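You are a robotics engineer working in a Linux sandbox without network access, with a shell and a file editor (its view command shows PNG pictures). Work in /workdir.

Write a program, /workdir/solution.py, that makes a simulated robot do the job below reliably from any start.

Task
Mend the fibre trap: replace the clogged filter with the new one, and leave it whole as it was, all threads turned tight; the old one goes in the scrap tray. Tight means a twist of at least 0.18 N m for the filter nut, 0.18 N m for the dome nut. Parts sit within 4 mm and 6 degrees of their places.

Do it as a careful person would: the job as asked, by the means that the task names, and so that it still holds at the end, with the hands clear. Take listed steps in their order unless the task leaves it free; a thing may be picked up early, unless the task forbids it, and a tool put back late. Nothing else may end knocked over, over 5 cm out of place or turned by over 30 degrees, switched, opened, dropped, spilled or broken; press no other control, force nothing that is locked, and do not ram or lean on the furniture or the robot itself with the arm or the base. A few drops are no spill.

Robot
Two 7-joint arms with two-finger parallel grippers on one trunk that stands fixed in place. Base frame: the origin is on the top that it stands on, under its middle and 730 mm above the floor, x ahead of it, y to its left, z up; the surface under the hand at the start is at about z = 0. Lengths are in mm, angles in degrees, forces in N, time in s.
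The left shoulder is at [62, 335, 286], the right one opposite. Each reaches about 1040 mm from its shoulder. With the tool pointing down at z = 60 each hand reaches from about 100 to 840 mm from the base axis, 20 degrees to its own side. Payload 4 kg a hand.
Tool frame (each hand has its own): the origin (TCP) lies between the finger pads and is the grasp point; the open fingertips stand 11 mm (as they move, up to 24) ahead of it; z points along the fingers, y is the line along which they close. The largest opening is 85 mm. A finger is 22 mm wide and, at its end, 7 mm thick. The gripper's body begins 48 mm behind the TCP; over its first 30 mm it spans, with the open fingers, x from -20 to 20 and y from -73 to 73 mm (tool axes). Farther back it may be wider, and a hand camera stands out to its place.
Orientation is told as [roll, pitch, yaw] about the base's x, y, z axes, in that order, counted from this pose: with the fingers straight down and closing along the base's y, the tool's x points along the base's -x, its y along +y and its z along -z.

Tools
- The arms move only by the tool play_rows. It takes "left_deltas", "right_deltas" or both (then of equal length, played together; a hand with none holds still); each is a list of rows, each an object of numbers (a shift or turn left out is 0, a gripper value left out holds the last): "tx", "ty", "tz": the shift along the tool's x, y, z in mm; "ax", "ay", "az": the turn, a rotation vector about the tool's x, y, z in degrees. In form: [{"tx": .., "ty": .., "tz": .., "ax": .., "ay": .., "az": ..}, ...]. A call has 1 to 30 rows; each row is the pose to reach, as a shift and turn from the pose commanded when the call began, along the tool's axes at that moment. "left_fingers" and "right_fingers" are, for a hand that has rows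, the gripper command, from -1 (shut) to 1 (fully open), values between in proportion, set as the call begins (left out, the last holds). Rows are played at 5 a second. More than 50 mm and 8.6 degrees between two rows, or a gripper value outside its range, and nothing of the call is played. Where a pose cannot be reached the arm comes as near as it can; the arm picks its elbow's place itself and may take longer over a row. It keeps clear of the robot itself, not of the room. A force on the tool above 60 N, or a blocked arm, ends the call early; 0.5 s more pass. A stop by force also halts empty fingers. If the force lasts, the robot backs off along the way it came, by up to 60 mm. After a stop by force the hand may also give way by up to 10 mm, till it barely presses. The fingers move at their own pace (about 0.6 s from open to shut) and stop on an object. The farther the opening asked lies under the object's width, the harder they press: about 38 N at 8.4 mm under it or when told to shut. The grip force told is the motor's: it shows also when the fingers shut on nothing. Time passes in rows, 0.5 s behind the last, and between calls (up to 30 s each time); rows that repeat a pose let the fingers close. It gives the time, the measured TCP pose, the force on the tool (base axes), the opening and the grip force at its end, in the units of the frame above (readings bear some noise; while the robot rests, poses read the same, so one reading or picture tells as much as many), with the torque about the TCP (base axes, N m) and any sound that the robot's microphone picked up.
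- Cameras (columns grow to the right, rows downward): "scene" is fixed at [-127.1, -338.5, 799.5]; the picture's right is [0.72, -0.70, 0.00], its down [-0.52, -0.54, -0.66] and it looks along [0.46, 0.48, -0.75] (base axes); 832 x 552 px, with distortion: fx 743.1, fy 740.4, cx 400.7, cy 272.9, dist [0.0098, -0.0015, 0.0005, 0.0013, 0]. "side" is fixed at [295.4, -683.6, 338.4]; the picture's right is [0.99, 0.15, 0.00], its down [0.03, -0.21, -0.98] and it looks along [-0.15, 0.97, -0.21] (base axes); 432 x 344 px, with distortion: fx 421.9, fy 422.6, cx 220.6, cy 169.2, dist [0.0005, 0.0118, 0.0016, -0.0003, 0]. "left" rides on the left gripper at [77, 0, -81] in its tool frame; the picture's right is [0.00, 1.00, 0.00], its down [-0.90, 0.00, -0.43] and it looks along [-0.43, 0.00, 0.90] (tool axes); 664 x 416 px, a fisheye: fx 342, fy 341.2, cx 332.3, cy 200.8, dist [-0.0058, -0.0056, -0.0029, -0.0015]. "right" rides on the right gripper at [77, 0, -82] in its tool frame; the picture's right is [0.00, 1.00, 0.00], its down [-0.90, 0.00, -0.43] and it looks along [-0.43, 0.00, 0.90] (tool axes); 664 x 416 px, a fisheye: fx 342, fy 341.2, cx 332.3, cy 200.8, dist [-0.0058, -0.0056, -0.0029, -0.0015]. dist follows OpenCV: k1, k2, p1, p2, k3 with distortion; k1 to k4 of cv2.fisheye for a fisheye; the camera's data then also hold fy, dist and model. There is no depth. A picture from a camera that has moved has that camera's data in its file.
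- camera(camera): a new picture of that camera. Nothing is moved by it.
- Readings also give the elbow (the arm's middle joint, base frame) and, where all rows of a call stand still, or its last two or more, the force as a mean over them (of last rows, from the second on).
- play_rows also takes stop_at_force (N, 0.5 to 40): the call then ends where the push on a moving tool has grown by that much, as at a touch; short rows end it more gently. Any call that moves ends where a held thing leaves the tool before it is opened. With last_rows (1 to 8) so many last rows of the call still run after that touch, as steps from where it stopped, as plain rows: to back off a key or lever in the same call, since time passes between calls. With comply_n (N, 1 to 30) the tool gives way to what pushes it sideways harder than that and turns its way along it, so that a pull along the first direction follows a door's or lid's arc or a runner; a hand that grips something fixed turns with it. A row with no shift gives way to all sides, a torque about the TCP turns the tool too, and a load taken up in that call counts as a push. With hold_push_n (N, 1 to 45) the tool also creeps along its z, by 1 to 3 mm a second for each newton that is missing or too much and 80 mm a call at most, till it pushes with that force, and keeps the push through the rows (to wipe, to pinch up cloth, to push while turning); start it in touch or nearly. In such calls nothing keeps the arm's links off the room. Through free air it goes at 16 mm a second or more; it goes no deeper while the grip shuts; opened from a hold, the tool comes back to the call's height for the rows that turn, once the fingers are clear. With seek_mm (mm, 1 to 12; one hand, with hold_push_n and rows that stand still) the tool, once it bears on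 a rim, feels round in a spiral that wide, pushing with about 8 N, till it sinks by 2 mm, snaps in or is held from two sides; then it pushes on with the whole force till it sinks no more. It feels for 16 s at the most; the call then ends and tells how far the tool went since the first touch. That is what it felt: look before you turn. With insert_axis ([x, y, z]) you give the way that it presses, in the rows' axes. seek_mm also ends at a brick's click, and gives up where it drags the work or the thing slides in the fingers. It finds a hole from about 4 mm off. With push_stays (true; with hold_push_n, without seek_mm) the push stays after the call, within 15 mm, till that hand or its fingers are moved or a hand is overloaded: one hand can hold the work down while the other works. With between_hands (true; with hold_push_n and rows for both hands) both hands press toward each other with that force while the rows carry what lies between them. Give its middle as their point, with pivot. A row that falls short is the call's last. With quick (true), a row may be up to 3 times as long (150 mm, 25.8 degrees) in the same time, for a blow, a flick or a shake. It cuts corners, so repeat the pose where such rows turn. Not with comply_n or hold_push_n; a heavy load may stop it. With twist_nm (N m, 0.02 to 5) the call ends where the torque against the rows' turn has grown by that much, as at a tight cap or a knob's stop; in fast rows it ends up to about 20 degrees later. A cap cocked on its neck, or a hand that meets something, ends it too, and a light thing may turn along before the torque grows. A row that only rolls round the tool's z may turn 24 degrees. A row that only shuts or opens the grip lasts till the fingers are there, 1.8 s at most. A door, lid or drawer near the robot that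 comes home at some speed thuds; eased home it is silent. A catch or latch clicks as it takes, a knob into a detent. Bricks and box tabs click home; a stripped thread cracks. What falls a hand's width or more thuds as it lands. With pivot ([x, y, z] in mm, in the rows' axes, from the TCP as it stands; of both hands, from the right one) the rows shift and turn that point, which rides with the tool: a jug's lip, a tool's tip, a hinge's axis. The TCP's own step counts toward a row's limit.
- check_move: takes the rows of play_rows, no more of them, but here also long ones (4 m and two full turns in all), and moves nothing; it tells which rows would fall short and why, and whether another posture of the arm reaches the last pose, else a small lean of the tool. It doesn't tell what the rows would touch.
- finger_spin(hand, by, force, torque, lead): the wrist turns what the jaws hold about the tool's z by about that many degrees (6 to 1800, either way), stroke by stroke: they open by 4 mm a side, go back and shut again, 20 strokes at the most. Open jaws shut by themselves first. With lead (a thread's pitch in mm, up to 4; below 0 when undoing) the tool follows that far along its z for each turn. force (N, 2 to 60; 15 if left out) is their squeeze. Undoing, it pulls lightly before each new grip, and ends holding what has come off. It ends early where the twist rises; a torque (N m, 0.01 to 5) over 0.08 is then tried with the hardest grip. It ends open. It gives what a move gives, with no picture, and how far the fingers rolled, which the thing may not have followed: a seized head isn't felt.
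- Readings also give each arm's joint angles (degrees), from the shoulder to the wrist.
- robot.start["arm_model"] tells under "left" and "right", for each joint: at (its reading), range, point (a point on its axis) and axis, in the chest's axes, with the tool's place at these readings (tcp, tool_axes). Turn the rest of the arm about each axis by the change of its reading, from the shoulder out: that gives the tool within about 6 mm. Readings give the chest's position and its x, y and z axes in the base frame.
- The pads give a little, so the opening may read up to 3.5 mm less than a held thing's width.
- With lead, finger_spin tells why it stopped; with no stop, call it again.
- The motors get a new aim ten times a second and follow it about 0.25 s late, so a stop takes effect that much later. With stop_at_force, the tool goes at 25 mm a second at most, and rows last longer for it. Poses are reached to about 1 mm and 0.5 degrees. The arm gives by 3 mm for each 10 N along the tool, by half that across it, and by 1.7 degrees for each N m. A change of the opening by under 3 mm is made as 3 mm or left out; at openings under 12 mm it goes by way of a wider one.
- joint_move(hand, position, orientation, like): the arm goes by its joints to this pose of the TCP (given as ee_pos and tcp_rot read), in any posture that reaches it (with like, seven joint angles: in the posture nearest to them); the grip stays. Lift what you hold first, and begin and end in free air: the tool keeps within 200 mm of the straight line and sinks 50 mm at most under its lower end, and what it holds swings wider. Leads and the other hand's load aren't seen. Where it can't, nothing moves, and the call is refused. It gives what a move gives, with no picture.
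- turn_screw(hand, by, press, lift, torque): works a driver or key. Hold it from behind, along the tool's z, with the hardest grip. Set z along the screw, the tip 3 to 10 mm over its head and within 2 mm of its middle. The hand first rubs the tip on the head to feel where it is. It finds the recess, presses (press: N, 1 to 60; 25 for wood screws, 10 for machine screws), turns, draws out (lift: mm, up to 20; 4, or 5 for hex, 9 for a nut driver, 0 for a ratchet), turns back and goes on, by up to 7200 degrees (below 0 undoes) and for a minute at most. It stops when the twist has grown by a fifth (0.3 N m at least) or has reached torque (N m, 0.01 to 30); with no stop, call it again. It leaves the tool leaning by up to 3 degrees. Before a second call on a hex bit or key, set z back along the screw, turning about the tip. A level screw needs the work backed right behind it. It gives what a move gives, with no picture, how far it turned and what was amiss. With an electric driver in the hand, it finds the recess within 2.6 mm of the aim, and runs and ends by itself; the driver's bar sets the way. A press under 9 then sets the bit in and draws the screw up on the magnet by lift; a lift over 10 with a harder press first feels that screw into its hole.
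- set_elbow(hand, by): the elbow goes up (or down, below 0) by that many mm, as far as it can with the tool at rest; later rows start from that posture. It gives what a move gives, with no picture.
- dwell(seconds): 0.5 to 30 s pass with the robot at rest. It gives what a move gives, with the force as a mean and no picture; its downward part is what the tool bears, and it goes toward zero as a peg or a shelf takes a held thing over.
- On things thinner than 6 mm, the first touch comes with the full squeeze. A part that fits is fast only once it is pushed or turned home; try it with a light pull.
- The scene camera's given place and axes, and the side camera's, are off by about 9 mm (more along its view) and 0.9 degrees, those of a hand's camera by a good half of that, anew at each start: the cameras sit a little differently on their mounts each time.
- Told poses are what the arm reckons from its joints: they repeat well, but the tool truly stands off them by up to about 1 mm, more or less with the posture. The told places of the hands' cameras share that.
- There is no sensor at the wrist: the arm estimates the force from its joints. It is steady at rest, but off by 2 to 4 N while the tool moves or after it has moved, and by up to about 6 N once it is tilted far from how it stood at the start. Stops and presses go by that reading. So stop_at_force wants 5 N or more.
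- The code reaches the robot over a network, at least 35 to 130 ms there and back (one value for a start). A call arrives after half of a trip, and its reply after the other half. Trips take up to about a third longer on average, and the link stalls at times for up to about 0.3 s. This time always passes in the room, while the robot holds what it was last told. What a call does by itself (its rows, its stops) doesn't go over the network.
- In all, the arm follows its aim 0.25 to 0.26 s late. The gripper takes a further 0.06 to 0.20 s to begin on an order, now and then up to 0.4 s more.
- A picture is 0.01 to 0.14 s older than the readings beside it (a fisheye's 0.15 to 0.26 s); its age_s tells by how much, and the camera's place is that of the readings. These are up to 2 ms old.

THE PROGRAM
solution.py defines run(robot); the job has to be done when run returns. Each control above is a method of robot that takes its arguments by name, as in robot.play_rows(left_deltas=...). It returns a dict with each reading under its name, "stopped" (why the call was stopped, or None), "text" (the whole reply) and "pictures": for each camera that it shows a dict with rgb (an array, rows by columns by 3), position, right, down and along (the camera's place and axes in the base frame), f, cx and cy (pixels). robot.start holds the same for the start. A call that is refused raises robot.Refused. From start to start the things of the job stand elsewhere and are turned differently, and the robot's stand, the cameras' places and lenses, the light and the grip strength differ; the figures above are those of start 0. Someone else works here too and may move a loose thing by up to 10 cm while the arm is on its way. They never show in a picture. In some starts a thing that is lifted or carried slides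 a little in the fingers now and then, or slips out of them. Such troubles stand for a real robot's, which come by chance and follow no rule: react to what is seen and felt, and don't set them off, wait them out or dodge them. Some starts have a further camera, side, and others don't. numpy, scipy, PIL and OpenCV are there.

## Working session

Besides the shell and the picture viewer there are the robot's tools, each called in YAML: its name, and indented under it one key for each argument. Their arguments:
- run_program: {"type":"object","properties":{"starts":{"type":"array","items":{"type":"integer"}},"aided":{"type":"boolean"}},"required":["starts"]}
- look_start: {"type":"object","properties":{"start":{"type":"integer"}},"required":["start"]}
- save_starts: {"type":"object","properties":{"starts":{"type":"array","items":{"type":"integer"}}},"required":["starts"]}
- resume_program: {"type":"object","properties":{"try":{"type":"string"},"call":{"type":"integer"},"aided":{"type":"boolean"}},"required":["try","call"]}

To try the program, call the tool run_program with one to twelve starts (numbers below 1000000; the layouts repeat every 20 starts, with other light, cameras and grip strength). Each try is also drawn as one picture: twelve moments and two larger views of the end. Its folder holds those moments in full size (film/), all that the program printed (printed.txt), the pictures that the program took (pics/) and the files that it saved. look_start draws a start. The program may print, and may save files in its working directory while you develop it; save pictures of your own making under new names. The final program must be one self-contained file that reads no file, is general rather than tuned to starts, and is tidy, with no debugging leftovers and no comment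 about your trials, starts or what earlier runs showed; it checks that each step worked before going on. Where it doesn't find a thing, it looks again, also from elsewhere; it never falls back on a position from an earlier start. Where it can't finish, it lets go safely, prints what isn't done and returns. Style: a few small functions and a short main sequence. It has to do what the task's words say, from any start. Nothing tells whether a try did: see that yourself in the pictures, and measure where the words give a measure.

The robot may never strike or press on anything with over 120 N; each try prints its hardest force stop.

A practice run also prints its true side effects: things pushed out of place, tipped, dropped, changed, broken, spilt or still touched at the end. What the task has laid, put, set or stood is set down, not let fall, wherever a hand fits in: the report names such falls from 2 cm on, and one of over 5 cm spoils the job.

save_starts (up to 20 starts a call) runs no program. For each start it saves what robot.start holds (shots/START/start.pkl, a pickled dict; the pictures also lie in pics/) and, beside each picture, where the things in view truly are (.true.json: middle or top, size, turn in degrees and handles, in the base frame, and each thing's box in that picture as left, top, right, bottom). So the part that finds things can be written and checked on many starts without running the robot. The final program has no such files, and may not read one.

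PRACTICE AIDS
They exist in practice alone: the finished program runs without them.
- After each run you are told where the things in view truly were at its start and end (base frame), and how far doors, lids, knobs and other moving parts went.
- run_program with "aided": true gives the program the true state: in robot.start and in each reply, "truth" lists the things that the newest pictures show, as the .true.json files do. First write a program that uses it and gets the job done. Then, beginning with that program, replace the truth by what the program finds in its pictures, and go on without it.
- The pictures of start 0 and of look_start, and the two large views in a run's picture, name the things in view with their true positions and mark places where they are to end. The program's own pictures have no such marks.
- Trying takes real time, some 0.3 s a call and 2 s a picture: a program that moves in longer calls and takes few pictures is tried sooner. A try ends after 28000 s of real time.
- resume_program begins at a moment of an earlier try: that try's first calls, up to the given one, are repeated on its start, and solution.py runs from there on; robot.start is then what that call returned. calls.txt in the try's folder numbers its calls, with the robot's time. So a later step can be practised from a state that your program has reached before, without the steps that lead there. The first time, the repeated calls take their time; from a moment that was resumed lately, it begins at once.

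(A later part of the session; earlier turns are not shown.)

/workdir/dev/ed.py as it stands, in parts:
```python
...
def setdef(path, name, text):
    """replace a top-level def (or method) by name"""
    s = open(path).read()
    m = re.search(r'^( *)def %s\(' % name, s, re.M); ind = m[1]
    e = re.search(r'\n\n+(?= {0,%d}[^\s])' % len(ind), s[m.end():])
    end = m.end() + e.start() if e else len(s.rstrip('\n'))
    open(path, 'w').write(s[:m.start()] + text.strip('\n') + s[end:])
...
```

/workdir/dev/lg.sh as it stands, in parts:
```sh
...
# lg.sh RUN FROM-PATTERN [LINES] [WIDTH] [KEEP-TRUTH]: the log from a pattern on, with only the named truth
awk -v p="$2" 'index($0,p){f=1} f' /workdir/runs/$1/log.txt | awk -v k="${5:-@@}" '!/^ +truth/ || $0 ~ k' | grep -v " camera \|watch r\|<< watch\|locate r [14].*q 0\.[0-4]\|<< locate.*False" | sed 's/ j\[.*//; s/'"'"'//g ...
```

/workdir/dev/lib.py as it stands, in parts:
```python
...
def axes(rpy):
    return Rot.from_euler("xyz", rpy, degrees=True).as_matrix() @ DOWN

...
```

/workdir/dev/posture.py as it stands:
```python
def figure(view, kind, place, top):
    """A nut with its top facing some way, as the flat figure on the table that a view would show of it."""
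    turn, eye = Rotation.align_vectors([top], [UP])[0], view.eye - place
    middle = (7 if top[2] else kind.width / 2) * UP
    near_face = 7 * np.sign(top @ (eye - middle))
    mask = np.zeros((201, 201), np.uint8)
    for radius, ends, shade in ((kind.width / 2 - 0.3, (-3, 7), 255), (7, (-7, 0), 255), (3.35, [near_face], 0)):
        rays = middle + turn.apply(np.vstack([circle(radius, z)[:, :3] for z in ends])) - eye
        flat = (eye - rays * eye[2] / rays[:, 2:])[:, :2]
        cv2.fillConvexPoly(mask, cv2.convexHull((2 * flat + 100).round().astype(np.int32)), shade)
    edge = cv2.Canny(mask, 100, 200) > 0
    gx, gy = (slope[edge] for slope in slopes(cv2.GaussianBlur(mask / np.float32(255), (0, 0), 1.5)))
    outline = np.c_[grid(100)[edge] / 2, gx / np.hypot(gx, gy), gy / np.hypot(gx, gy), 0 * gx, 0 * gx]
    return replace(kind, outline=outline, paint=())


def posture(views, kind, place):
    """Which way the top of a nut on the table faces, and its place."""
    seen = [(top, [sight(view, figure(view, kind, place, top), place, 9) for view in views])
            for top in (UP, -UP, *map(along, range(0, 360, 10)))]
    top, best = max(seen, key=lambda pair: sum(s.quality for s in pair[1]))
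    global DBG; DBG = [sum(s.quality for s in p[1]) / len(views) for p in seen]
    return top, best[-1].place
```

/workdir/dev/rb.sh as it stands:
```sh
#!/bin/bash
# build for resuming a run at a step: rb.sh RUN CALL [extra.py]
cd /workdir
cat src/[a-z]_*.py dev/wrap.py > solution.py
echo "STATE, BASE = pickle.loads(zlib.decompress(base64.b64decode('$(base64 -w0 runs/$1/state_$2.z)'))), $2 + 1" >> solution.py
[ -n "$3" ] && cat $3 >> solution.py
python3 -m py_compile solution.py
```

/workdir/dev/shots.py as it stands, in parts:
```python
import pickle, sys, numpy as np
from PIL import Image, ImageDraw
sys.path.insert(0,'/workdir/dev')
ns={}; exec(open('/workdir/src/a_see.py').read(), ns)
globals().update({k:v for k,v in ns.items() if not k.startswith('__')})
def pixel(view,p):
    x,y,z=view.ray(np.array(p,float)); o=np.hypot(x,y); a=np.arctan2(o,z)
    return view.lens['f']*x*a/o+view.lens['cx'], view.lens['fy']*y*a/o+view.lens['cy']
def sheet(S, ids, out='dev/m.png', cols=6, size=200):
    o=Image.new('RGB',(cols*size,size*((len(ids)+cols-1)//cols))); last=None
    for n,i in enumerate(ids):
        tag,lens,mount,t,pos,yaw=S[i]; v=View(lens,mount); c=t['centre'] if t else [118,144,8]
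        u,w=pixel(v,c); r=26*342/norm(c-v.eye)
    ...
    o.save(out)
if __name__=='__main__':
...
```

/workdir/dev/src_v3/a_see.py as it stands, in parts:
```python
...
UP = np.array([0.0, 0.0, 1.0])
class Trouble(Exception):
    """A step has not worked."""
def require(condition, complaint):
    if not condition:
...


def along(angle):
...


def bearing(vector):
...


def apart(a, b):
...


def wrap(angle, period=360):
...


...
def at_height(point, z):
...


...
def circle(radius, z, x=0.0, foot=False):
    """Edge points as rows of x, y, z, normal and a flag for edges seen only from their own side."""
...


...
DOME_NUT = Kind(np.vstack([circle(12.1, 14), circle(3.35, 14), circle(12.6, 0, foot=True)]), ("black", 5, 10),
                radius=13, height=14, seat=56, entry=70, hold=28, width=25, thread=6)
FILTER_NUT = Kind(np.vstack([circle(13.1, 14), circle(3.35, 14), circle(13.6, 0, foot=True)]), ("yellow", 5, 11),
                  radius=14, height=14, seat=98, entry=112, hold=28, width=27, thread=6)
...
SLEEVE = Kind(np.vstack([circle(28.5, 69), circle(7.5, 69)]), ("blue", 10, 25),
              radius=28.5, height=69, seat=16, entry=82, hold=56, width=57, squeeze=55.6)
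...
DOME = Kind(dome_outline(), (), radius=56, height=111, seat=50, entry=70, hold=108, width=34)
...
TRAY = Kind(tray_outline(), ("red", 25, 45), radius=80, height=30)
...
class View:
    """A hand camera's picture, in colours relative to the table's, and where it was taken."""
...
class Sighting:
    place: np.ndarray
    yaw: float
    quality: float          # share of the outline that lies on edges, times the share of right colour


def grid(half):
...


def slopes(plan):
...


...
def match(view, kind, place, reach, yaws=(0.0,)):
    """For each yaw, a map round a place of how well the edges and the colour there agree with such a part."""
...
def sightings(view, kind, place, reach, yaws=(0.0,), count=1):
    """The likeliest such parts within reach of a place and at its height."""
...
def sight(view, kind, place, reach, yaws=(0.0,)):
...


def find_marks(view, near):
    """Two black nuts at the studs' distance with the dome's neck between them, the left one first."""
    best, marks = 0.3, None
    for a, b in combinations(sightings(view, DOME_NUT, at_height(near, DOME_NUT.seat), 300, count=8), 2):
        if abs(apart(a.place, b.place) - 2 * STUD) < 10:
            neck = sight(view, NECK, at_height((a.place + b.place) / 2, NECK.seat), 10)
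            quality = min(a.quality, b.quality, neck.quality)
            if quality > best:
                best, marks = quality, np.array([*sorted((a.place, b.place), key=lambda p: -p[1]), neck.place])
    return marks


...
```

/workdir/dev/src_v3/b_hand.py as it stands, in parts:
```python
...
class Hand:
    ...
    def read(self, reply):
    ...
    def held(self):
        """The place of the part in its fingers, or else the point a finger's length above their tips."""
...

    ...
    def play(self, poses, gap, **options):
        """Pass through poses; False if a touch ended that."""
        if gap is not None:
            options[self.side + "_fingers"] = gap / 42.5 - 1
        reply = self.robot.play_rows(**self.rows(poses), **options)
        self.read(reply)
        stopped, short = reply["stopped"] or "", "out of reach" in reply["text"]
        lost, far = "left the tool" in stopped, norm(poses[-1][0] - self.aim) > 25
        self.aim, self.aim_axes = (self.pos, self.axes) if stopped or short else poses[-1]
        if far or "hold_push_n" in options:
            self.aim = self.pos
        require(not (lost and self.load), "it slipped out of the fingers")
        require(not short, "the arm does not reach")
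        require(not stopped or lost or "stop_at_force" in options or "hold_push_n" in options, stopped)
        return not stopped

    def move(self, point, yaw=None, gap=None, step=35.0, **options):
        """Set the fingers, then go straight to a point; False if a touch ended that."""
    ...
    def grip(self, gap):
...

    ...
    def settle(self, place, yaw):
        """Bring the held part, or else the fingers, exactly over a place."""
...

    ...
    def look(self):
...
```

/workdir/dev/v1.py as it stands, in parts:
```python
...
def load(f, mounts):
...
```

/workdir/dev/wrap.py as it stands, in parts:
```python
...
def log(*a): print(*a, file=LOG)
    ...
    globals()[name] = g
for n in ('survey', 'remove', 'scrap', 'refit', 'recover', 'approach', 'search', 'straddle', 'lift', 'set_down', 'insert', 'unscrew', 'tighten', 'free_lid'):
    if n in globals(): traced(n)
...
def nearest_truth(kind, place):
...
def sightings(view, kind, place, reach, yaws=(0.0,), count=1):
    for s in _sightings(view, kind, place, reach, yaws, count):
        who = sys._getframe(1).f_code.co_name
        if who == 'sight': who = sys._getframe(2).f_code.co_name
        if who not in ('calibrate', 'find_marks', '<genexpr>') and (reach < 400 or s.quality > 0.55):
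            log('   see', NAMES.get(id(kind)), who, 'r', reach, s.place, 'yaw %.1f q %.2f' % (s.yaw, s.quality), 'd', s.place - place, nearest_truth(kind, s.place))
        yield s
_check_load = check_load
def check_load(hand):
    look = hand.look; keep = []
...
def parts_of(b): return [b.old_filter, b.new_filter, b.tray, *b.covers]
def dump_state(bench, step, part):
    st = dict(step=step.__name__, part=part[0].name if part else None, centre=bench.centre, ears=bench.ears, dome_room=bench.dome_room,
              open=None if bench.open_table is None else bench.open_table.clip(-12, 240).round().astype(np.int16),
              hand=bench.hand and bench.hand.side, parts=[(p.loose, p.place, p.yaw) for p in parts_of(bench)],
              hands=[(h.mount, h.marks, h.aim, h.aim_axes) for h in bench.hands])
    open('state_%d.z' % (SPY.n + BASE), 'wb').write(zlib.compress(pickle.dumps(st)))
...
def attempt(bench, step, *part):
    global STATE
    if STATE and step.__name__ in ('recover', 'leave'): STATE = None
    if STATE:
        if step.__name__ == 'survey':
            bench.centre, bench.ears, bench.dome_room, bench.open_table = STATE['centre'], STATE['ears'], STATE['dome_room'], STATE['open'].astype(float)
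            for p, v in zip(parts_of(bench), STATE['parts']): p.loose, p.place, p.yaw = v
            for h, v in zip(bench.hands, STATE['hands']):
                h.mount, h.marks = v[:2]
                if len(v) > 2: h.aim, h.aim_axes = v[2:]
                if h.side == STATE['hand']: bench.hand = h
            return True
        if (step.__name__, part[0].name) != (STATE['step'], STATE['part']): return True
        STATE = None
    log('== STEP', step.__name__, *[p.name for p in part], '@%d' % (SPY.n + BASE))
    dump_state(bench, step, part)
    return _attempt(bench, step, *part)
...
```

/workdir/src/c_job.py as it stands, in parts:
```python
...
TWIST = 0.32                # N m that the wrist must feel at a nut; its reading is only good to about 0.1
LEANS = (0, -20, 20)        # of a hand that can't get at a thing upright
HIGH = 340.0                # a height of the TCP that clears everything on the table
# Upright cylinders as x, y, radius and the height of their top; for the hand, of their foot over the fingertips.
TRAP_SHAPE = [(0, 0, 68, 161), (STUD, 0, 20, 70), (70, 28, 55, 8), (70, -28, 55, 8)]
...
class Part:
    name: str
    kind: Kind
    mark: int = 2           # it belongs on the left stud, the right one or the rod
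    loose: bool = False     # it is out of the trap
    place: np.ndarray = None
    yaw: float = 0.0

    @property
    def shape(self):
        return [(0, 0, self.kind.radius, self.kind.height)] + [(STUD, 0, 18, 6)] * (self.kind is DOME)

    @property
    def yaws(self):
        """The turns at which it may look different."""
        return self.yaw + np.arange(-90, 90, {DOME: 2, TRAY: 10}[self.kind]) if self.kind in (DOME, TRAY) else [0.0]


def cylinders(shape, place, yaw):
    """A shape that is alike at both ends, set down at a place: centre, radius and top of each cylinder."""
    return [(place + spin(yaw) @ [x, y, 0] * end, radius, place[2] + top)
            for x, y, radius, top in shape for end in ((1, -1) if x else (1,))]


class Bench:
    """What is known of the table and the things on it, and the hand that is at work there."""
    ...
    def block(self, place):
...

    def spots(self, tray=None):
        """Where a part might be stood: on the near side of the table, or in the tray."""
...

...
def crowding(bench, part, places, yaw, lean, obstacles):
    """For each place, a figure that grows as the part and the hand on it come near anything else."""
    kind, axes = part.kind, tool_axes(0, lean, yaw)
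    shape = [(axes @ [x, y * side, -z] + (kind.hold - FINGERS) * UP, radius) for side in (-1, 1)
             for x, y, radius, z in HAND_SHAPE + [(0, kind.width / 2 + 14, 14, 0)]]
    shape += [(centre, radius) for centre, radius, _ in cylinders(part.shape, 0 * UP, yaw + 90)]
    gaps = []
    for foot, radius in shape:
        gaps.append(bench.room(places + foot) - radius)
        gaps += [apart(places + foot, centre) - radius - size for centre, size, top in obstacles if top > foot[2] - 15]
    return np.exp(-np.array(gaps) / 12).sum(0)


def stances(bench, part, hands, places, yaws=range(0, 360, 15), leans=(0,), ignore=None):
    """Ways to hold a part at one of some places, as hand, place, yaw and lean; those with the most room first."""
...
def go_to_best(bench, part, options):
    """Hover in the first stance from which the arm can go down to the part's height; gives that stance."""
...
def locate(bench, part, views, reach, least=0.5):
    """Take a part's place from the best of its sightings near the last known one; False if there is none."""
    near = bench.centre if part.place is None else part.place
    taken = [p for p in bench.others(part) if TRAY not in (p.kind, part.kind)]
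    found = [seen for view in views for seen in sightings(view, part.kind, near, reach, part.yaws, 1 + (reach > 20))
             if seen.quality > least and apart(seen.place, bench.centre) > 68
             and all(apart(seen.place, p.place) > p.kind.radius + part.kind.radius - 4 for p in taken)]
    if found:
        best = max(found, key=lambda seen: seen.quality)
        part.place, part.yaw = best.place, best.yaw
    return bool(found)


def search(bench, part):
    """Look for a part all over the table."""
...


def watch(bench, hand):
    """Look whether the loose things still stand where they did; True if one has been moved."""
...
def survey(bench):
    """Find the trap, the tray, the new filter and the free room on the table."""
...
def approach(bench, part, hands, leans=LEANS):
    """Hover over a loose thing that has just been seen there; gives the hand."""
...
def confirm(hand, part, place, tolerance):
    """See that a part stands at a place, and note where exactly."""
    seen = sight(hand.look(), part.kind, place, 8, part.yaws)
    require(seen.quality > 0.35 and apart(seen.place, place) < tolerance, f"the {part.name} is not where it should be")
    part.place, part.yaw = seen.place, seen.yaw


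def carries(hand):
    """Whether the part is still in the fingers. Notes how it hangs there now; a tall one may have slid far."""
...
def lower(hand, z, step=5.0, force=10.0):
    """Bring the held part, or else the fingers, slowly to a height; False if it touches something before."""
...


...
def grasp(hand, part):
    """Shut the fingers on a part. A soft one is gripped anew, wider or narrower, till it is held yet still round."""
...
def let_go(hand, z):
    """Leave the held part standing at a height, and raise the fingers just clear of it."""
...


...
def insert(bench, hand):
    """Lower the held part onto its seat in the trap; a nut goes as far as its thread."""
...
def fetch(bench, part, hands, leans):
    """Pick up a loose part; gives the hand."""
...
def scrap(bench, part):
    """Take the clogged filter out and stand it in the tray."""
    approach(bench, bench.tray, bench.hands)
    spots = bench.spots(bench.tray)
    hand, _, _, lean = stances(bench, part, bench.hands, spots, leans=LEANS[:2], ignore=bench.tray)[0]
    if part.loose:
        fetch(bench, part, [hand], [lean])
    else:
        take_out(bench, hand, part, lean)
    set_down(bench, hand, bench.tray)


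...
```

```bash
cd /workdir && grep -h "went since" runs/04[58]_start*/log.txt runs/050*/log.txt | sed 's/.*touch: //' | python3 -c "
import sys,numpy as np
a=np.array([eval(l) for l in sys.stdin]); print(len(a), np.sort(np.hypot(a[:,0],a[:,1])).round(1)[-14:])"
cat > dev/t_post.py <<'EOF'
import sys,time; sys.path.insert(0,'dev')
from shots import *
exec(open('dev/posture.py').read())
S=pickle.load(open('runs/051_start138/shots.pkl','rb'))
for i in [*range(12),*range(14,25),27]:
    v=View(S[i][1],S[i][2]); t=S[i][3]
    kind=FILTER_NUT if 'filter' in S[i][0] else DOME_NUT
    c=at_height(t['centre'] if t else [114,147],0)
    out=[]
    for s in sightings(v,kind,c+[30,20,0],300 if 'low' not in S[i][0] else 50,count=4):
        if s.quality<0.1: continue
        top,p=posture([v],kind,s.place); D=np.array(DBG)
        out.append('[d%d %.2f>%.2f %s]'%(apart(p,c),s.quality,D.max(),{0:'up%.2f'%(D[0]-D[1]),1:'down%.2f'%(D[1]-D[0])}.get(D.argmax(),int(bearing(top)))))
    print(i,S[i][0],*out)
EOF
python3 dev/t_post.py
```

```text
36 [1.5 1.6 1.6 1.6 1.7 1.7 1.9 1.9 2.  2.6 3.1 4.  4.4 4.8]
0 filter rim high [d0 0.39>0.76 -120] [d320 0.13>0.74 50]
1 filter rim low [d0 0.40>0.80 -120]
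2 filter rim high [d0 0.30>0.81 -120] [d316 0.13>0.70 59]
3 filter rim low [d0 0.36>0.79 -120]
4 filter rim high [d1 0.32>0.78 -120] [d312 0.13>0.66 10]
5 filter rim low [d0 0.22>0.72 -120]
6 filter rim high [d1 0.34>0.71 -120] [d307 0.14>0.65 -40]
7 filter rim low [d0 0.25>0.69 -120]
8 dome upright high [d0 0.80>0.94 up0.01] [d220 0.40>0.47 10] [d213 0.33>0.54 -19] [d206 0.39>0.52 -40]
9 dome upright low [d0 0.69>0.89 up0.26] [d72 0.10>0.15 -170] [d22 0.13>0.31 160] [d26 0.11>0.18 170]
10 dome upright high [d0 0.80>0.97 up0.01] [d217 0.36>0.51 -80] [d187 0.40>0.56 0] [d261 0.33>0.64 50]
11 dome upright low [d0 0.73>0.93 up0.24] [d69 0.30>0.42 70] [d48 0.27>0.59 -120] [d32 0.11>0.34 59]
14 after [d1 0.51>0.90 140] [d274 0.39>0.61 29] [d216 0.32>0.57 40] [d201 0.39>0.43 180]
15 dome rim high [d1 0.49>0.82 140] [d216 0.32>0.54 -90] [d244 0.31>0.48 110] [d212 0.31>0.44 -100]
16 dome rim low [d1 0.37>0.89 140] [d23 0.13>0.31 -90]
17 dome rim high [d1 0.45>0.86 140] [d242 0.34>0.51 160] [d214 0.35>0.54 -50] [d250 0.36>0.39 -19]
18 dome rim low [d1 0.30>0.69 140] [d32 0.16>0.21 -80] [d62 0.11>0.14 180] [d4 0.19>0.46 140]
19 dome rim high [d1 0.45>0.85 140] [d228 0.32>0.56 10] [d215 0.33>0.56 -10] [d236 0.36>0.58 -59]
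20 dome rim low [d1 0.38>0.84 150] [d20 0.15>0.30 180] [d51 0.22>0.54 -160] [d24 0.12>0.21 -40]
21 dome rim high [d1 0.51>0.93 140] [d190 0.45>0.56 10] [d214 0.33>0.57 40] [d260 0.31>0.49 0]
22 dome rim low [d1 0.40>0.91 150] [d65 0.29>0.45 90] [d54 0.26>0.55 -130] [d33 0.12>0.29 -109]
23 dome rim high [d1 0.56>0.89 140] [d167 0.46>0.60 180] [d144 0.31>0.42 -100] [d214 0.33>0.57 80]
24 dome rim low [d1 0.38>0.69 140] [d51 0.25>0.54 110] [d74 0.28>0.40 119] [d4 0.14>0.58 -30]
27 after [d1 0.86>0.96 down0.03] [d219 0.34>0.58 40] [d266 0.32>0.47 -19] [d190 0.40>0.53 0]
```

```bash
cd /workdir && rm -rf dev/src_v4 && cp -r src dev/src_v4 && python3 - <<'EOF'
import sys
sys.path.insert(0,'dev'); from ed import *
sub(A,"""    quality: float          # share of the outline that lies on edges, times the share of right colour
""","""    quality: float          # share of the outline that lies on edges, times the share of right colour
    top: np.ndarray = None  # the way that the top of a fallen nut faces
""")
sub(A,'''def find_marks(view, near):''','''def figure(view, kind, place, top):
    """A nut with its top facing some way, as the flat figure on the table that a view would show of it."""
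    turn, eye = Rotation.align_vectors([top], [UP])[0], view.eye - place
    middle = (kind.height if top[2] else kind.width) / 2 * UP
    knob, collar = (kind.width / 2 - 0.3, (-3, 7), 255), (7, (-7, 0), 255)
    hole = (3.35, [7 * np.sign(top @ (eye - middle))], 0)
    mask = np.zeros((201, 201), np.uint8)
    for radius, ends, shade in (knob, collar, hole):
        rays = middle + turn.apply(np.vstack([circle(radius, z)[:, :3] for z in ends])) - eye
        flat = (eye - rays * eye[2] / rays[:, 2:])[:, :2]
        cv2.fillConvexPoly(mask, cv2.convexHull((2 * flat + 100).round().astype(np.int32)), shade)
    edge = cv2.Canny(mask, 100, 200) > 0
    normals = np.transpose([slope[edge] for slope in slopes(cv2.GaussianBlur(mask / np.float32(255), (0, 0), 1.5))])
    normals /= norm(normals, axis=1, keepdims=True)
    return replace(kind, outline=np.c_[grid(100)[edge] / 2, normals, 0 * normals], paint=())


def postures(view, kind, near, reach):
    """Sightings of a nut that may lie any way up. The best of many figures fits anything a little, so it rates less."""
    rough = [seen.place for seen in sightings(view, kind, near, reach, count=4) if seen.quality > 0.2]
    for place in rough if reach > 20 else [near]:
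        options = [replace(sight(view, figure(view, kind, place, top), place, 9), top=top)
                   for top in (UP, -UP, *map(along, range(0, 360, 10)))]
        best = max(options, key=lambda seen: seen.quality)
        yield replace(best, quality=best.quality - 0.1)


def find_marks(view, near):''')
sub(C,"""    yaw: float = 0.0

    @property
    def shape""","""    yaw: float = 0.0
    top: np.ndarray = None  # the way that its top faces, if it is a nut that has fallen

    @property
    def shape""")
sub(C,"""if self.kind in (DOME, TRAY) else [0.0]
""","""if self.kind in (DOME, TRAY) else [0.0]

    def sightings(self, view, near, reach):
        if self.top is not None:
            return postures(view, self.kind, near, reach)
        return sightings(view, self.kind, near, reach, self.yaws, 1 + (reach > 20))

    def note(self, seen):
        self.place, self.yaw, self.top = seen.place, seen.yaw, seen.top
""")
sub(C,"""for seen in sightings(view, part.kind, near, reach, part.yaws, 1 + (reach > 20))
""","""for seen in part.sightings(view, near, reach)
""")
sub(C,"""        best = max(found, key=lambda seen: seen.quality)
        part.place, part.yaw = best.place, best.yaw
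""","""        part.note(max(found, key=lambda seen: seen.quality))
""")
sub(C,"""    seen = sight(hand.look(), part.kind, place, 8, part.yaws)
""","""    seen = next(part.sightings(hand.look(), place, 8))
""")
sub(C,"""    part.place, part.yaw = seen.place, seen.yaw
""","""    part.note(seen)
""")
sub(C,"""LEANS = (0, -20, 20)        # of a hand that can't get at a thing upright
""","""LEANS = (0, -20, 20)        # of a hand that can't get at a thing upright
TIP = 40                    # the lean of a hand that tips a nut over
""")
sub(C,"""        gaps += [apart(places + foot, centre) - radius - size for centre, size, top in obstacles if top > foot[2] - 15]
""","""        lowest = foot[2] - 15 - radius * abs(axes[2, 0])
        gaps += [apart(places + foot, centre) - radius - size for centre, size, top in obstacles if top > lowest]
""")
setdef(C,'set_down','''
def go_to_spot(bench, hand, lean, tray=None):
    """Hover with the held part over a free spot of the table or the tray; gives the spot and the hand's yaw."""
    for _ in range(3):
        options = stances(bench, hand.load, [hand], bench.spots(tray), leans=[lean], ignore=tray)
        _, place, yaw = go_to_best(bench, hand.load, options)
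        if not watch(bench, hand):
            break
    return place, yaw


def require_down(bench, hand, place, slack):
    """The held part must have come down to its place; if it hasn't, that spot is shunned from now on."""
    if hand.held[2] > place[2] + slack:
        bench.block(place)
        raise Trouble("something is in the way")


def set_down(bench, hand, tray=None):
    """Stand the held part on a free spot of the table, or in the tray."""
    part = hand.load
    place, yaw = go_to_spot(bench, hand, hand.lean, tray)
    check_load(hand)
    hand.settle(place, yaw)
    lower(hand, place[2] + 20)
    lower(hand, place[2] - (0 if part.kind is SLEEVE else 3), 1.5, 7)
    if hand.held[2] > place[2] + 8:
        check_load(hand)
    require_down(bench, hand, place, 10)
    let_go(hand, place[2])
    confirm(hand, part, part.place, 8)


def lay_down(bench, hand, lean):
    """Take the held part, whichever way up it is, to a free spot, and let go where it touches the table."""
    place, yaw = go_to_spot(bench, hand, lean)
    hand.settle(place, yaw)
    lower(hand, 35)
    lower(hand, -12, 1.5, 7)
    require_down(bench, hand, place, 25)
    let_go(hand, 0)


def turn_over(bench, nut):
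    """Give a fallen nut a quarter turn: from its top onto its rim, or from there onto its foot."""
    yaws, leans = (range(0, 360, 15), (TIP, -TIP)) if nut.top[2] else (bearing(nut.top) + [0, 180], [0])
    hand, place, yaw = go_to_best(bench, nut, stances(bench, nut, bench.hands, nut.place[None], yaws, leans))
    hand.move(hand.aim, gap=nut.kind.width + 14)
    for z in (50, 27):
        hand.settle(place - 0.2 * hand.lean * along(yaw), yaw)      # the pads' lower corners at its middle
        require(lower(hand, z, 3), "something is in the fingers' way")
    grasp(hand, nut)
    lay_down(bench, hand, -hand.lean or -TIP * np.sign(nut.top @ along(yaw)))


def set_upright(bench, nut):
    """Take a close look at a nut that has fallen, and turn it till it stands on its foot."""
    for _ in range(6):
        hand = approach(bench, nut, bench.hands)
        hand.move(hand.aim + at_height(nut.place - hand.held, 0), gap=nut.kind.width + 14)
        lower(hand, 60)
        confirm(hand, nut, nut.place, 7)
        if nut.top[2] > 0:
            nut.top = None
            return
        turn_over(bench, nut)
    raise Trouble(f"the {nut.name} does not stand upright")
''')
sub(C,"""    if part.loose:
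        hand = fetch(bench, part, bench.hands, LEANS)
""","""    if part.top is not None:
        set_upright(bench, part)
    if part.loose:
        hand = fetch(bench, part, bench.hands, LEANS)
""")
setdef(C,'recover','''
def find_lost(bench, hand, part):
    """Look for a part that has left the fingers: on its seat, under the hand, and then everywhere."""
    view, seat = hand.look(), bench.seat(hand, part) + part.kind.thread * UP
    part.loose = sight(view, part.kind, seat, 3, part.yaws).quality < 0.45
    part.place, part.top = at_height(hand.held, 0), UP if part.loose and part.kind.thread else None
    if part.loose and not locate(bench, part, [view], 115, 0.55):
        search(bench, part)


def recover(bench):
    """After a mishap, put down what the hand still holds, raise the hand, and find what it has lost."""
    hand = bench.hand
    if not hand:
        return
    part = hand.load
    if part:
        clear = part.loose and lower(hand, max(hand.held[2], 125), 4, 15)
        if not (clear and part.kind.thread) and carries(hand):
            return set_down(bench, hand) if clear else insert(bench, hand)
        if clear and hand.gap > 2 and hand.force > 2:
            lay_down(bench, hand, hand.lean)
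        hand.load = None
    hand.grip(min((part.kind.width if part else hand.gap) + 14, 80))
    hand.move(at_height(hand.aim, max(hand.aim[2], 215)), step=15)
    if part:
        find_lost(bench, hand, part)
''')
W='/workdir/dev/wrap.py'
sub(W,"'tighten', 'free_lid')","'tighten', 'free_lid', 'set_upright', 'turn_over', 'lay_down')")
sub(W,"if who not in ('calibrate', 'find_marks', '<genexpr>') and","if who not in ('calibrate', 'find_marks', '<genexpr>', 'postures') and")
sub(W,"_check_load = check_load\n","""_postures = postures
def postures(view, kind, near, reach):
    for s in _postures(view, kind, near, reach):
        log('   posture r', reach, s.place, 'q %.2f' % s.quality, 'top', s.top, nearest_truth(kind, s.place))
        yield s
_check_load = check_load
""")
sub(W,"parts=[(p.loose, p.place, p.yaw) for p in parts_of(bench)],","parts=[(p.loose, p.place, p.yaw) for p in parts_of(bench)], tops=[p.top for p in parts_of(bench)],")
sub(W,"            for h, v in zip(bench.hands, STATE['hands']):","            for p, v in zip(parts_of(bench), STATE.get('tops', [])): p.top = v\n            for h, v in zip(bench.hands, STATE['hands']):")
EOF
cat > dev/w9.py <<'EOF'
def spoil(bench, nut, quarters):
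    """put a nut on its rim (1) or its top (2)"""
    nut.top = -UP
    turn_over(bench, nut)
    if quarters > 1:
        hand = approach(bench, nut, bench.hands); lower(hand, 60); confirm(hand, nut, nut.place, 7)
        nut.top = -nut.top
        turn_over(bench, nut)
def attempt(bench, step, *part, _a=attempt):
    if step.__name__ == 'remove' and part[0].name == 'lid':
        global STATE
        STATE = None
        fn = bench.covers[3]; fn.top = UP
        _a(bench, set_upright, fn)
        for nut, q in ((bench.covers[0], 2), (bench.covers[1], 1), (fn, 2), (bench.covers[1], 2)):
            log('=== SPOIL', nut.name, q)
            try: spoil(bench, nut, q)
            except Trouble as e: log('trouble', e); recover(bench)
            log('=== RIGHT', nut.name)
            _a(bench, set_upright, nut)
        raise SystemError
    return _a(bench, step, *part)
EOF
dev/rb.sh 050_start138 472 dev/w9.py; awk 'length>120' src/*.py
```

```text
(no output)
```

resume_program:
  try: "050_start138"
  call: 472
  aided: true

```text
start 138: the program ran to its end; ended at 2227 s after 680 calls; force stops 0; side effects: ft nut2 is still touched; picture: runs/052_start138/film.png
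truly, at the start (base frame, mm): new filter middle [225.0, -219.0, 34.0], turned 78.0 degrees; foam sleeve middle [287.0, 30.0, 51.0], turned -90.0 degrees; filter lid middle [287.0, 30.0, 92.0], turned -90.0 degrees; trap dome middle [287.0, 30.0, 106.0], turned -90.0 degrees; filter nut middle [287.0, 30.0, 105.0], turned -90.0 degrees; dome nut middle [287.0, 118.0, 63.0], turned -90.0 degrees; dome nut middle [287.0, -58.0, 63.0], turned -90.0 degrees; scrap tray top [245.0, 242.0, 4.0], turned -54.0 degrees; fibre trap leaflet middle [552.0, 35.0, 133.0], turned -90.0 degrees; scrap tray middle [245.0, 242.0, 15.0], turned -54.0 degrees; clamp bar middle [297.0, -327.0, 21.0], turned 0.0 degrees; clamp bar middle [297.0, -375.0, 21.0], turned 0.0 degrees
truly, at the end (base frame, mm): new filter middle [225.0, -219.0, 34.0], turned 78.0 degrees; foam sleeve middle [287.0, 30.0, 51.0], turned -90.0 degrees; filter lid middle [287.0, 30.0, 92.0], turned -90.0 degrees; trap dome middle [140.0, -131.0, 56.0], turned -90.0 degrees; filter nut middle [346.0, -218.0, 7.0], turned -123.0 degrees; dome nut middle [122.0, 139.0, 7.0], turned -10.0 degrees; dome nut middle [342.0, 241.0, 206.0], turned -58.0 degrees; scrap tray top [245.0, 242.0, 4.0], turned -54.0 degrees; scrap tray middle [245.0, 242.0, 15.0], turned -54.0 degrees; fibre trap leaflet middle [552.0, 35.0, 133.0], turned -90.0 degrees
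set_upright: stopped in row 8 (left hand): the arm was blocked (upper arm on something outside); the commanded pose is now the measured one
set_upright: stopped in row 2 (left hand): the arm was blocked (upper arm on something outside); the commanded pose is now the measured one
set_upright: stopped in row 1 (left hand): the arm was blocked (upper arm on something outside); the commanded pose is now the measured one
set_upright: stopped in row 1 (left hand): the arm was blocked (upper arm on something outside); the commanded pose is now the measured one
set_upright: stopped in row 1 (left hand): the arm was blocked (upper arm on something outside); the commanded pose is now the measured one
set_upright: stopped in row 1 (left hand): the arm was blocked (upper arm on something outside); the commanded pose is now the measured one
set_upright: stopped in row 1 (left hand): the arm was blocked (upper arm on something outside); the commanded pose is now the measured one
set_upright: stopped in row 1 (left hand): the arm was blocked (upper arm on something outside); the commanded pose is now the measured one
calls 679 t 2226.7 cpu 32
```

```bash
cd /workdir && grep -E "===|posture r 8|go_to_best|!!|trouble|thud|blocked|turn_over|lay_down" runs/052_start138/log.txt | sed 's/\[\[.*\]\] = //; s/ cpu.*//; s/\. \([]0-9-]\)/ \1/g; s/  */ /g' | cut -c1-130 | head -70
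```

```text
<< go_to_best . filter nut [right [ 309.19 -288.17 -0. ] 270]
 posture r 8 [ 307.09 -285.22 -0. ] q 0.75 top [-0.5 -0.87 0. ] err [-0.91 0.78 5. ] tyaw -30.0 tilt 90
>> turn_over . filter nut @19
<< go_to_best . filter nut [left [ 307.09 -285.22 -0. ] -120.00]
>> lay_down . left -40.00 @43
<< go_to_best . filter nut [left [360 270. 0.] 225]
<< go_to_best . filter nut [left [359.76 270.87 0. ] 30]
<< go_to_best . filter nut [left [373.58 282.46 -0. ] 45]
 posture r 8 [373.57 282.5 -0. ] q 0.79 top [0 0 1.] err [ 0.57 0.5 -0. ] tyaw -114.0 tilt 0
=== SPOIL left dome nut 2
>> turn_over . left dome nut @90
<< go_to_best . left dome nut [right [119.14 140.39 0. ] 165]
>> lay_down . right -40 @118
 | heard: thud
!! go_to_best it slipped out of the fingers @120
!! lay_down it slipped out of the fingers @120
!! turn_over it slipped out of the fingers @120
trouble it slipped out of the fingers
=== RIGHT left dome nut
<< go_to_best . left dome nut [right [121.24 140.04 0. ] 225]
 posture r 8 [121.79 139.44 0. ] q 0.83 top [0 0 1.] err [-0.21 0.44 0. ] tyaw -10.0 tilt 0
=== SPOIL right dome nut 1
>> turn_over . right dome nut @139
<< go_to_best . right dome nut [right [ 347.84 -169.78 0. ] 150]
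>> lay_down . right 40 @166
<< go_to_best . right dome nut [right [ 360 -170. 0.] 330]
=== RIGHT right dome nut
<< go_to_best . right dome nut [right [ 360.26 -170.82 0. ] 150]
 posture r 8 [ 367.15 -174.88 -0. ] q 0.83 top [ 0.87 -0.5 0. ] err [-0.85 0.12 5. ] tyaw -122.0 tilt 90
>> turn_over . right dome nut @204
<< go_to_best . right dome nut [right [ 367.15 -174.88 -0. ] 150.00]
>> lay_down . right 40.00 @219
<< go_to_best . right dome nut [right [ 360 -170. 0.] 330]
<< go_to_best . right dome nut [right [ 360.13 -170.49 0. ] 150]
<< go_to_best . right dome nut [right [ 375.85 -181.5 0. ] 285]
 posture r 8 [ 376.42 -181.57 0. ] q 0.83 top [0 0 1.] err [-0.58 0.43 0. ] tyaw 39.0 tilt 0
=== SPOIL filter nut 2
>> turn_over . filter nut @263
<< go_to_best . filter nut [left [373.57 282.5 -0. ] 240]
>> lay_down . left 40 @290
<< go_to_best . filter nut [left [ 300 -210. 0.] 30]
<< go_to_best . filter nut [left [ 300.72 -209.28 0. ] 195]
<< go_to_best . filter nut [left [ 312.23 -207.45 -0. ] 210]
 posture r 8 [ 312.28 -207.44 -0. ] q 0.73 top [0.87 0.5 0. ] err [0.28 0.56 5. ] tyaw 119.0 tilt 90
>> turn_over . filter nut @333
<< go_to_best . filter nut [left [ 312.28 -207.44 -0. ] -150.00]
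>> lay_down . left -40.00 @350
<< go_to_best . filter nut [left [ 330 -230. 0.] 225]
=== RIGHT filter nut
<< go_to_best . filter nut [left [ 330.39 -229.62 0. ] 240]
 posture r 8 [ 338.4 -221.36 0. ] q 0.78 top [-0 -0 -1.] 
>> turn_over . filter nut @387
<< go_to_best . filter nut [left [ 338.4 -221.36 0. ] 45]
>> lay_down . left -40 @410
<< go_to_best . filter nut [left [ 330 -230. 0.] 225]
<< go_to_best . filter nut [left [ 330.15 -231.12 0. ] 240]
 posture r 8 [ 334.9 -225.01 -0. ] q 0.78 top [-0.77 -0.64 0. ] err [-0.1 0.99 5. ] tyaw -45.0 tilt 90
>> turn_over . filter nut @445
<< go_to_best . filter nut [left [ 334.9 -225.01 -0. ] -140.00]
>> lay_down . left -40.00 @458
<< go_to_best . filter nut [left [ 330 -230. 0.] 225]
<< go_to_best . filter nut [left [ 327.93 -230.35 0. ] 240]
<< go_to_best . filter nut [left [ 345.92 -218.45 -0. ] 240]
 posture r 8 [ 345.32 -217.45 -0. ] q 0.78 top [0 0 1.] err [-0.68 0.55 -0. ] tyaw -123.0 tilt 0
=== SPOIL right dome nut 2
>> turn_over . right dome nut @500
<< go_to_best . right dome nut [left [ 376.42 -181.57 0. ] 90]
>> lay_down . left -40 @524
<< go_to_best . right dome nut [left [360 270. 0.] 225]
<< go_to_best . right dome nut [left [360.66 270.43 0. ] 30]
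```

```bash
cd /workdir && f=runs/052_start138/log.txt; c() { grep -v "head pan\|watch r\|<< watch\|locate r\|truth\| camera \|see None" | sed 's/'"'"'//g; s/stop_at_force/saf/; s/ Tz [-0-9.]*//; s/the commanded pose.*//; s/ F\[[^]]*\]//' | cut -c1-150; }; cat $f | c | grep -B4 -A3 "^#11[89] \|^#120 " | head -14; echo ...; cat $f | c | awk '/^#5(4[0-9]|[5-9][0-9]) |^#6[0-1][0-9] /{p=1} p' | grep -v " 1x" | head -34
```

```text
#114 t1301.9 R 1x[0.3, 0.6, 0.2, -0.0]  -> [111.7, 141.7, 51.1] [-0.2, 40.1, 164.9] gap 39.5/0.1 j[-9, 86, -148]
#115 t1302.7 R 1x[0.0, -0.4, 0.0, -0.0]  -> [112.2, 142.3, 51.3] [-0.2, 40.1, 165.4] gap 39.5/0.1 j[-9, 86, -148]
#116 t1303.5 R 1x[-0.1, 0.1, -0.1, 0.2]  -> [112.2, 142.2, 51.4] [-0.2, 40.1, 164.9] gap 39.5/0.1 j[-9, 85, -148]
#117 t1305.6 R 8x[-14.8, 0.0, 17.6, 0.0] {saf: 10.0} -> [111.7, 142.4, 28.1] [-0.2, 40.1, 164.9] gap 39.5/0.1 j[-8, 85, -149]
#118 t1307.4 R 2x[0.0, 0.0, 0.0, 0.0] {gap: 0.0} -> [111.7, 142.2, 28.1] [-0.2, 40.1, 164.9] gap 25.5/35.8 j[-8, 85, -149]
>> lay_down . right -40 @118
#120 t1309.5 R 6x[120.1, -0.0, -143.1, 0.0]  -> [111.5, 142.3, 216.1] [-0.2, 39.9, 164.9] gap 0.0/29.2 j[-10, 79, -135]
      | heard: thud
      | stopped in row 6 (right hand): the held thing left the tool; 
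!! go_to_best it slipped out of the fingers @120
...
#540 t2013.3 L 2x[0.0, 0.0, 0.0, 0.0] {gap: 39.0} -> [379.1, 289.1, 25.0] [0.0, -39.9, -134.9] gap 38.8/0.0 j[16, 102, -4]
#541 t2014.5 L 3x[-17.0, 0.0, -20.3, 0.0]  -> [379.0, 288.7, 51.1] [0.1, -39.9, -134.9] gap 38.8/0.0 j[17, 102, -6]
>> approach . right dome nut [left right] @541
#543 t2016.5 L 5x[-105.4, 0.0, -125.6, 0.0]  -> [379.2, 288.9, 215.4] [0.0, -39.8, -134.8] gap 38.8/0.1 j[19, 96, -17]
#544 t2018.7 L 8x[-190.4, 116.3, 160.3, 0.0]  -> [285.2, 30.3, 214.9] [-0.2, -40.0, -134.8] gap 38.8/0.0 j[8, 109, -43]
#545 t2023.2 L 20x[0.0, 0.0, 0.0, 143.3]  -> [285.9, 31.0, 215.5] [0.1, -8.0, 68.6] gap 38.8/0.0 j[-19, 102, 42]
#546 t2024.8 L 5x[0.0, 0.0, 0.0, 39.0]  -> [285.2, 30.8, 215.1] [-0.2, 0.1, 29.9] gap 38.8/0.1 j[-29, 106, 86]
#547 t2027.8 L 8x[-185.4, 170.2, -0.1, 0.0]  -> [362.6, 269.3, 215.0] [-0.1, 0.0, 30.1] gap 38.8/0.0 j[-18, 117, 135]
<< go_to_best . right dome nut [[left [360.66 270.43   0.  ] 30 0]] = [left [360.66 270.43   0.  ] 30] cpu 0.0
<< locate . left dome nut [.] 115 0.65 = False cpu 0.1
   posture r 115 [364.93 280.02  -0.  ] q 0.83 top [0.64 0.77 0.  ] err [-0.07  0.02  5.  ] tyaw 137.0 tilt 90
<< locate . right dome nut [.] 115 0.65 = True cpu 0.5
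<< go_to_best . right dome nut [[left [364.93 280.02  -0.  ] 30 0]] = [left [364.93 280.02  -0.  ] 30] cpu 0.0
<< locate . scrap tray [.] 115 0.65 = False cpu 0.3
<< locate . left dome nut [.] 115 0.65 = False cpu 0.1
   posture r 115 [364.66 280.54  -0.  ] q 0.78 top [0.64 0.77 0.  ] err [-0.34  0.54  5.  ] tyaw 137.0 tilt 90
<< locate . right dome nut [.] 115 = True cpu 0.4
<< approach = left cpu 1.8
#558 t2040.6 L 20x[0.0, 0.0, 99.8, 0.0] {saf: 10.0} -> [363.3, 281.0, 114.5] [-0.1, 0.1, 30.1] gap 38.8/0.1 j[-15, 127, 131]
#559 t2043.4 L 11x[-0.9, -1.7, 54.2, 0.0] {saf: 10.0} -> [365.2, 280.0, 60.6] [-0.1, 0.1, 30.1] gap 38.8/0.0 j[-10, 130, 128]
   posture r 8 [365.26 280.25  -0.  ] q 0.81 top [0.64 0.77 0.  ] err [0.26 0.25 5.  ] tyaw 137.0 tilt 90
>> turn_over . right dome nut @561
#563 t2046.7 L 5x[0.0, 0.0, -154.4, 0.0]  -> [365.2, 280.1, 215.2] [-0.2, 0.0, 30.1] gap 38.8/0.1 j[-17, 117, 137]
#564 t2049.0 L 8x[193.2, -176.9, 0.2, 0.0]  -> [285.6, 30.3, 215.4] [0.1, -0.1, 29.7] gap 38.8/0.0 j[-28, 106, 87]
#565 t2053.6 L 20x[0.0, 0.0, 0.0, -160.0]  -> [285.8, 30.4, 215.4] [0.0, -0.1, -170.2] gap 38.8/0.1 j[0, 107, -62]
#566 t2055.2 L 5x[0.0, 0.0, 0.0, -40.0]  -> [286.3, 30.9, 215.6] [0.2, -0.2, -130.2] gap 38.8/0.0 j[6, 107, -100]
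#567 t2057.5 L 8x[242.7, -99.6, 0.4, 0.0]  -> [366.3, 280.9, 214.8] [0.1, -0.3, -130.3] gap 38.8/0.1 j[20, 118, -54]
<< go_to_best . right dome nut [[left [365.26 280.25  -0.  ] -130.00 0] [left [365.26 280.25  -0.  ] 50.00 0]] = [left [365.26 280.25  -0.  ] -130.00]
#569 t2059.7 L 4x[0.0, 0.0, 0.0, 0.0] {gap: 39.0} -> [365.4, 280.1, 215.1] [0.1, -0.2, -130.4] gap 38.8/0.1 j[20, 118, -54]
#571 t2065.1 L 20x[0.0, 0.0, 60.0, 0.0] {saf: 10.0} -> [365.5, 279.9, 154.8] [0.1, -0.2, -129.9] gap 38.8/0.0 j[23, 124, -49]
#572 t2069.6 L 20x[0.2, -0.5, 59.8, 0.0] {saf: 10.0} -> [365.0, 280.1, 94.9] [0.0, -0.2, -129.9] gap 38.8/0.1 j[19, 129, -43]
#573 t2073.2 L 15x[0.4, -0.0, 44.9, 0.0] {saf: 10.0} -> [365.0, 281.2, 49.9] [0.0, -0.2, -129.9] gap 38.8/0.1 j[14, 131, -38]
#582 t2081.7 L 8x[0.0, 0.0, 22.9, 0.0] {saf: 10.0} -> [364.2, 280.2, 26.8] [0.0, -0.2, -129.9] gap 38.8/0.1 j[10, 132, -36]
#583 t2083.0 L 2x[0.0, 0.0, 0.0, 0.0] {gap: 0.0} -> [364.4, 280.2, 27.0] [0.1, -0.2, -129.9] gap 23.9/36.0 j[10, 132, -36]
```

```bash
cd /workdir && python3 -c "
from PIL import Image
im=Image.open('runs/052_start138/film.png'); print(im.size); im.crop((0,400,1280,1000)).resize((960,450)).save('dev/m.png')"
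```

```text
(1280, 1000)
```

View /workdir/dev/m.png

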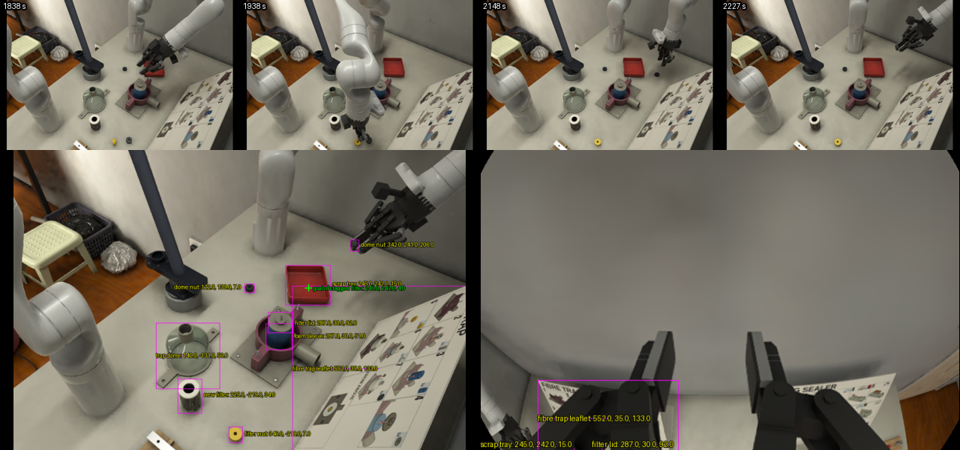

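```bash
cd /workdir && f=runs/052_start138/log.txt; c() { grep -v "head pan\|watch r\|<< watch\|locate r\|truth\| camera \|see None" | sed 's/'"'"'//g; s/stop_at_force/saf/; s/ Tz [-0-9.]*//; s/the commanded pose.*//' | cut -c1-160; }; cat $f | c | grep -m1 -B7 -A1 "was blocked"; grep -n "def reaches" -B1 -A7 src/b_hand.py | head -3; python3 - <<'EOF'
import pickle,numpy as np,glob
# room map: how far the table reaches to the left of the trap in various starts
for r in ['050_start138','050_start139','050_start130','050_start135','050_start136']:
    s=pickle.load(open(f'runs/{r}/survey.pkl','rb')); o=s['open']; c=s['centre']
    ys=[ (np.nonzero(o[:,int(x-c[0]+520)]>0)[0].max()-520+c[1]).round() for x in (200,300,400,500)]
    print(r,c.round(),ys)
EOF
```

```text
#650 t2195.3 L 6x[-119.9, 0.0, -142.9, 0.0]  -> [376.0, 288.2, 216.2] [0.1, -40.0, -120.1] F[-1.3, -2.5, -1.5] gap 25.5/35.3 j[16, 103, -24]
#651 t2198.2 L 8x[-204.5, 52.1, 173.2, 0.0]  -> [288.7, 30.6, 214.2] [0.1, -40.0, -120.1] F[-2.0, -3.5, -1.5] gap 25.5/36.3 j[2, 118, -49]
#652 t2203.1 L 20x[0.0, 0.0, 0.0, 144.8]  -> [288.9, 30.7, 214.2] [0.0, 19.2, 95.5] F[-1.1, -2.3, -0.6] gap 25.5/35.4 j[-31, 121, 49]
#653 t2205.9 L 7x[0.0, 0.0, 0.0, 44.1]  -> [288.5, 29.8, 214.4] [0.1, 39.9, 45.5] F[-1.2, -1.5, -1.7] gap 25.5/35.1 j[-53, 108, 106]
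#654 t2208.8 L 8x[-167.8, 118.9, -141.8, -0.0]  -> [339.7, 209.2, 215.8] [-0.4, 39.8, 44.8] F[-0.3, -2.0, -1.8] gap 25.5/36.0 j[-48, 104, 126]
      | the left upper arm leant on something, up to 36 N
      | stops so far: 1
      | stopped in row 8 (left hand): the arm was blocked (upper arm on something outside); 
!! go_to_best stopped in row 8 (left hand): the arm was blocked (upper arm on something outside); 
76-
77:    def reaches(self, via, point, yaw, lean):
78-        """Whether the arm could turn at one point, and then go over another and down to it."""
050_start138 [286.  30.   0.] [np.float64(538.0), np.float64(538.0), np.float64(538.0), np.float64(538.0)]
050_start139 [338.  80.   0.] [np.float64(588.0), np.float64(588.0), np.float64(588.0), np.float64(588.0)]
050_start130 [237. -70.   0.] [np.float64(438.0), np.float64(438.0), np.float64(438.0), np.float64(438.0)]
050_start135 [237.  30.   0.] [np.float64(538.0), np.float64(538.0), np.float64(538.0), np.float64(538.0)]
050_start136 [337. -21.   0.] [np.float64(487.0), np.float64(487.0), np.float64(487.0), np.float64(487.0)]
```

```bash
cd /workdir && python3 - <<'EOF'
import re,glob
for f in sorted(glob.glob('runs/04[58]_start*/log.txt')+glob.glob('runs/05[02]_start*/log.txt')):
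    r={'L':[], 'R':[]}
    for l in open(f):
        m=re.match(r'#\d+ t\S+ ([LR]) .*-> \[(\S+), (\S+), (\S+)\].* j\[(\S+), (\S+), (\S+)\]',l)
        if m: r[m[1]].append(int(m[5]))
    if r['L'] and r['R']: print(f.split('/')[1][-3:],min(r['L']),max(r['L']),min(r['R']),max(r['R']),end=' | ')
EOF
echo; python3 - <<'EOF'
import pickle,glob,numpy as np
from scipy.spatial.transform import Rotation as R
f=sorted(glob.glob('/workdir/shots/*/start.pkl'))[0]; s=pickle.load(open(f,'rb'))
for side in ('left','right'):
    m=s['arm_model'][side]; J=m['joints'] if 'joints' in m else m
    print(side,[ (j['at'],j['range'],j['point'],j['axis']) for j in J][:4] if isinstance(J,list) else str(m)[:900])
EOF
grep -rl set_elbow runs/*/calls.txt | head -3
```

```text
t81 -37 27 -34 25 | t84 -35 21 -35 26 | t85 -40 31 -31 31 | t88 -27 41 -24 27 | t90 -32 47 -32 8 | t93 -42 15 -23 29 | t94 -37 26 -31 30 | t95 -39 6 -32 29 | t96 -25 51 -22 30 | t97 -32 23 -31 30 | t98 -42 32 -16 37 | t99 -31 20 -3 59 | 100 -40 32 -32 32 | 101 -35 26 -14 25 | 102 -38 12 -20 29 | 103 -27 64 -28 24 | 104 -36 22 -36 28 | 105 -40 31 -33 32 | 106 -33 44 -25 7 | 107 -37 23 -29 28 | 108 -28 42 -17 25 | 109 -39 11 -20 28 | 113 -38 15 -31 32 | 114 -38 26 -32 30 | 121 -36 26 -36 27 | 123 -27 54 -21 26 | 128 -27 42 -15 27 | 130 -32 43 -39 6 | 131 -32 27 -6 56 | 132 -40 24 -19 29 | 133 -38 15 -21 30 | 135 -38 6 -32 33 | 136 -24 54 -25 30 | 137 -33 16 -26 42 | 138 -41 19 -18 45 | 139 -26 21 -12 58 | 138 -53 41 -55 52 | 
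left {'at': [22.38, -1.11, -5.76, 95.72, -0.07, 85.56, 151.89], 'range': [[-175.0, 175.0], [-126.0, 126.0], [-175.0, 175.0], [2.0, 145.0], [-175.0, 175.0], [-117.0, 117.0], [-175.0, 175.0]], 'point': [[60.0, 330.0, -128.3], [62.0, 335.0, 0.0], [60.7, 342.4, 210.4], [53.9, 338.4, 420.7], [234.1, 234.8, 403.9], [327.2, 184.9, 395.4], [326.7, 185.0, 227.9]], 'axis': [[0.0, 0.0, -1.0], [0.3807, 0.9247, 0.0], [-0.018, 0.0074, 0.9998], [0.4716, 0.8818, 0.0019], [0.879, -0.4699, -0.0805], [0.4715, 0.8819, 0.0007], [-0.0024, 0.0021, -1.0]], 'slides': [False, False, False, False, False, False, False], 'tcp': [326.3, 185.3, 85.9], 'tool_axes': [[-1.0, 0.0004, 0.0024], [0.0004, 1.0, 0.0021], [-0.0024, 0.0021, -1.0]]}
right {'at': [27.08, 12.33, -15.61, 81.03, 3.31, 87.07, 137.51], 'range': [[-175.0, 175.0], [-126.0, 126.0], [-175.0, 175.0], [2.0, 145.0], [-175.0, 175.0], [-117.0, 117.0], [-175.0, 175.0]], 'point': [[60.0, -330.0, -128.3], [62.4, -334.8, 0.0], [105.4, -320.0, 205.6], [141.1, -294.9, 411.5], [290.3, -149.5, 401.2], [368.1, -77.9, 395.8], [368.1, -77.7, 228.4]], 'axis': [[0.0, 0.0, 1.0], [-0.4552, 0.8904, 0.0], [-0.1902, -0.0972, -0.9769], [-0.6724, 0.7379, 0.0575], [-0.7362, -0.6748, 0.0508], [-0.6757, 0.7372, -0.0003], [-0.0004, 0.0, 1.0]], 'slides': [False, False, False, False, False, False, False], 'tcp': [368.1, -77.7, 86.3], 'tool_axes': [[-1.0, -0.0003, -0.0004], [-0.0003, 1.0, 0.0], [0.0004, 0.0, -1.0]]}
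```

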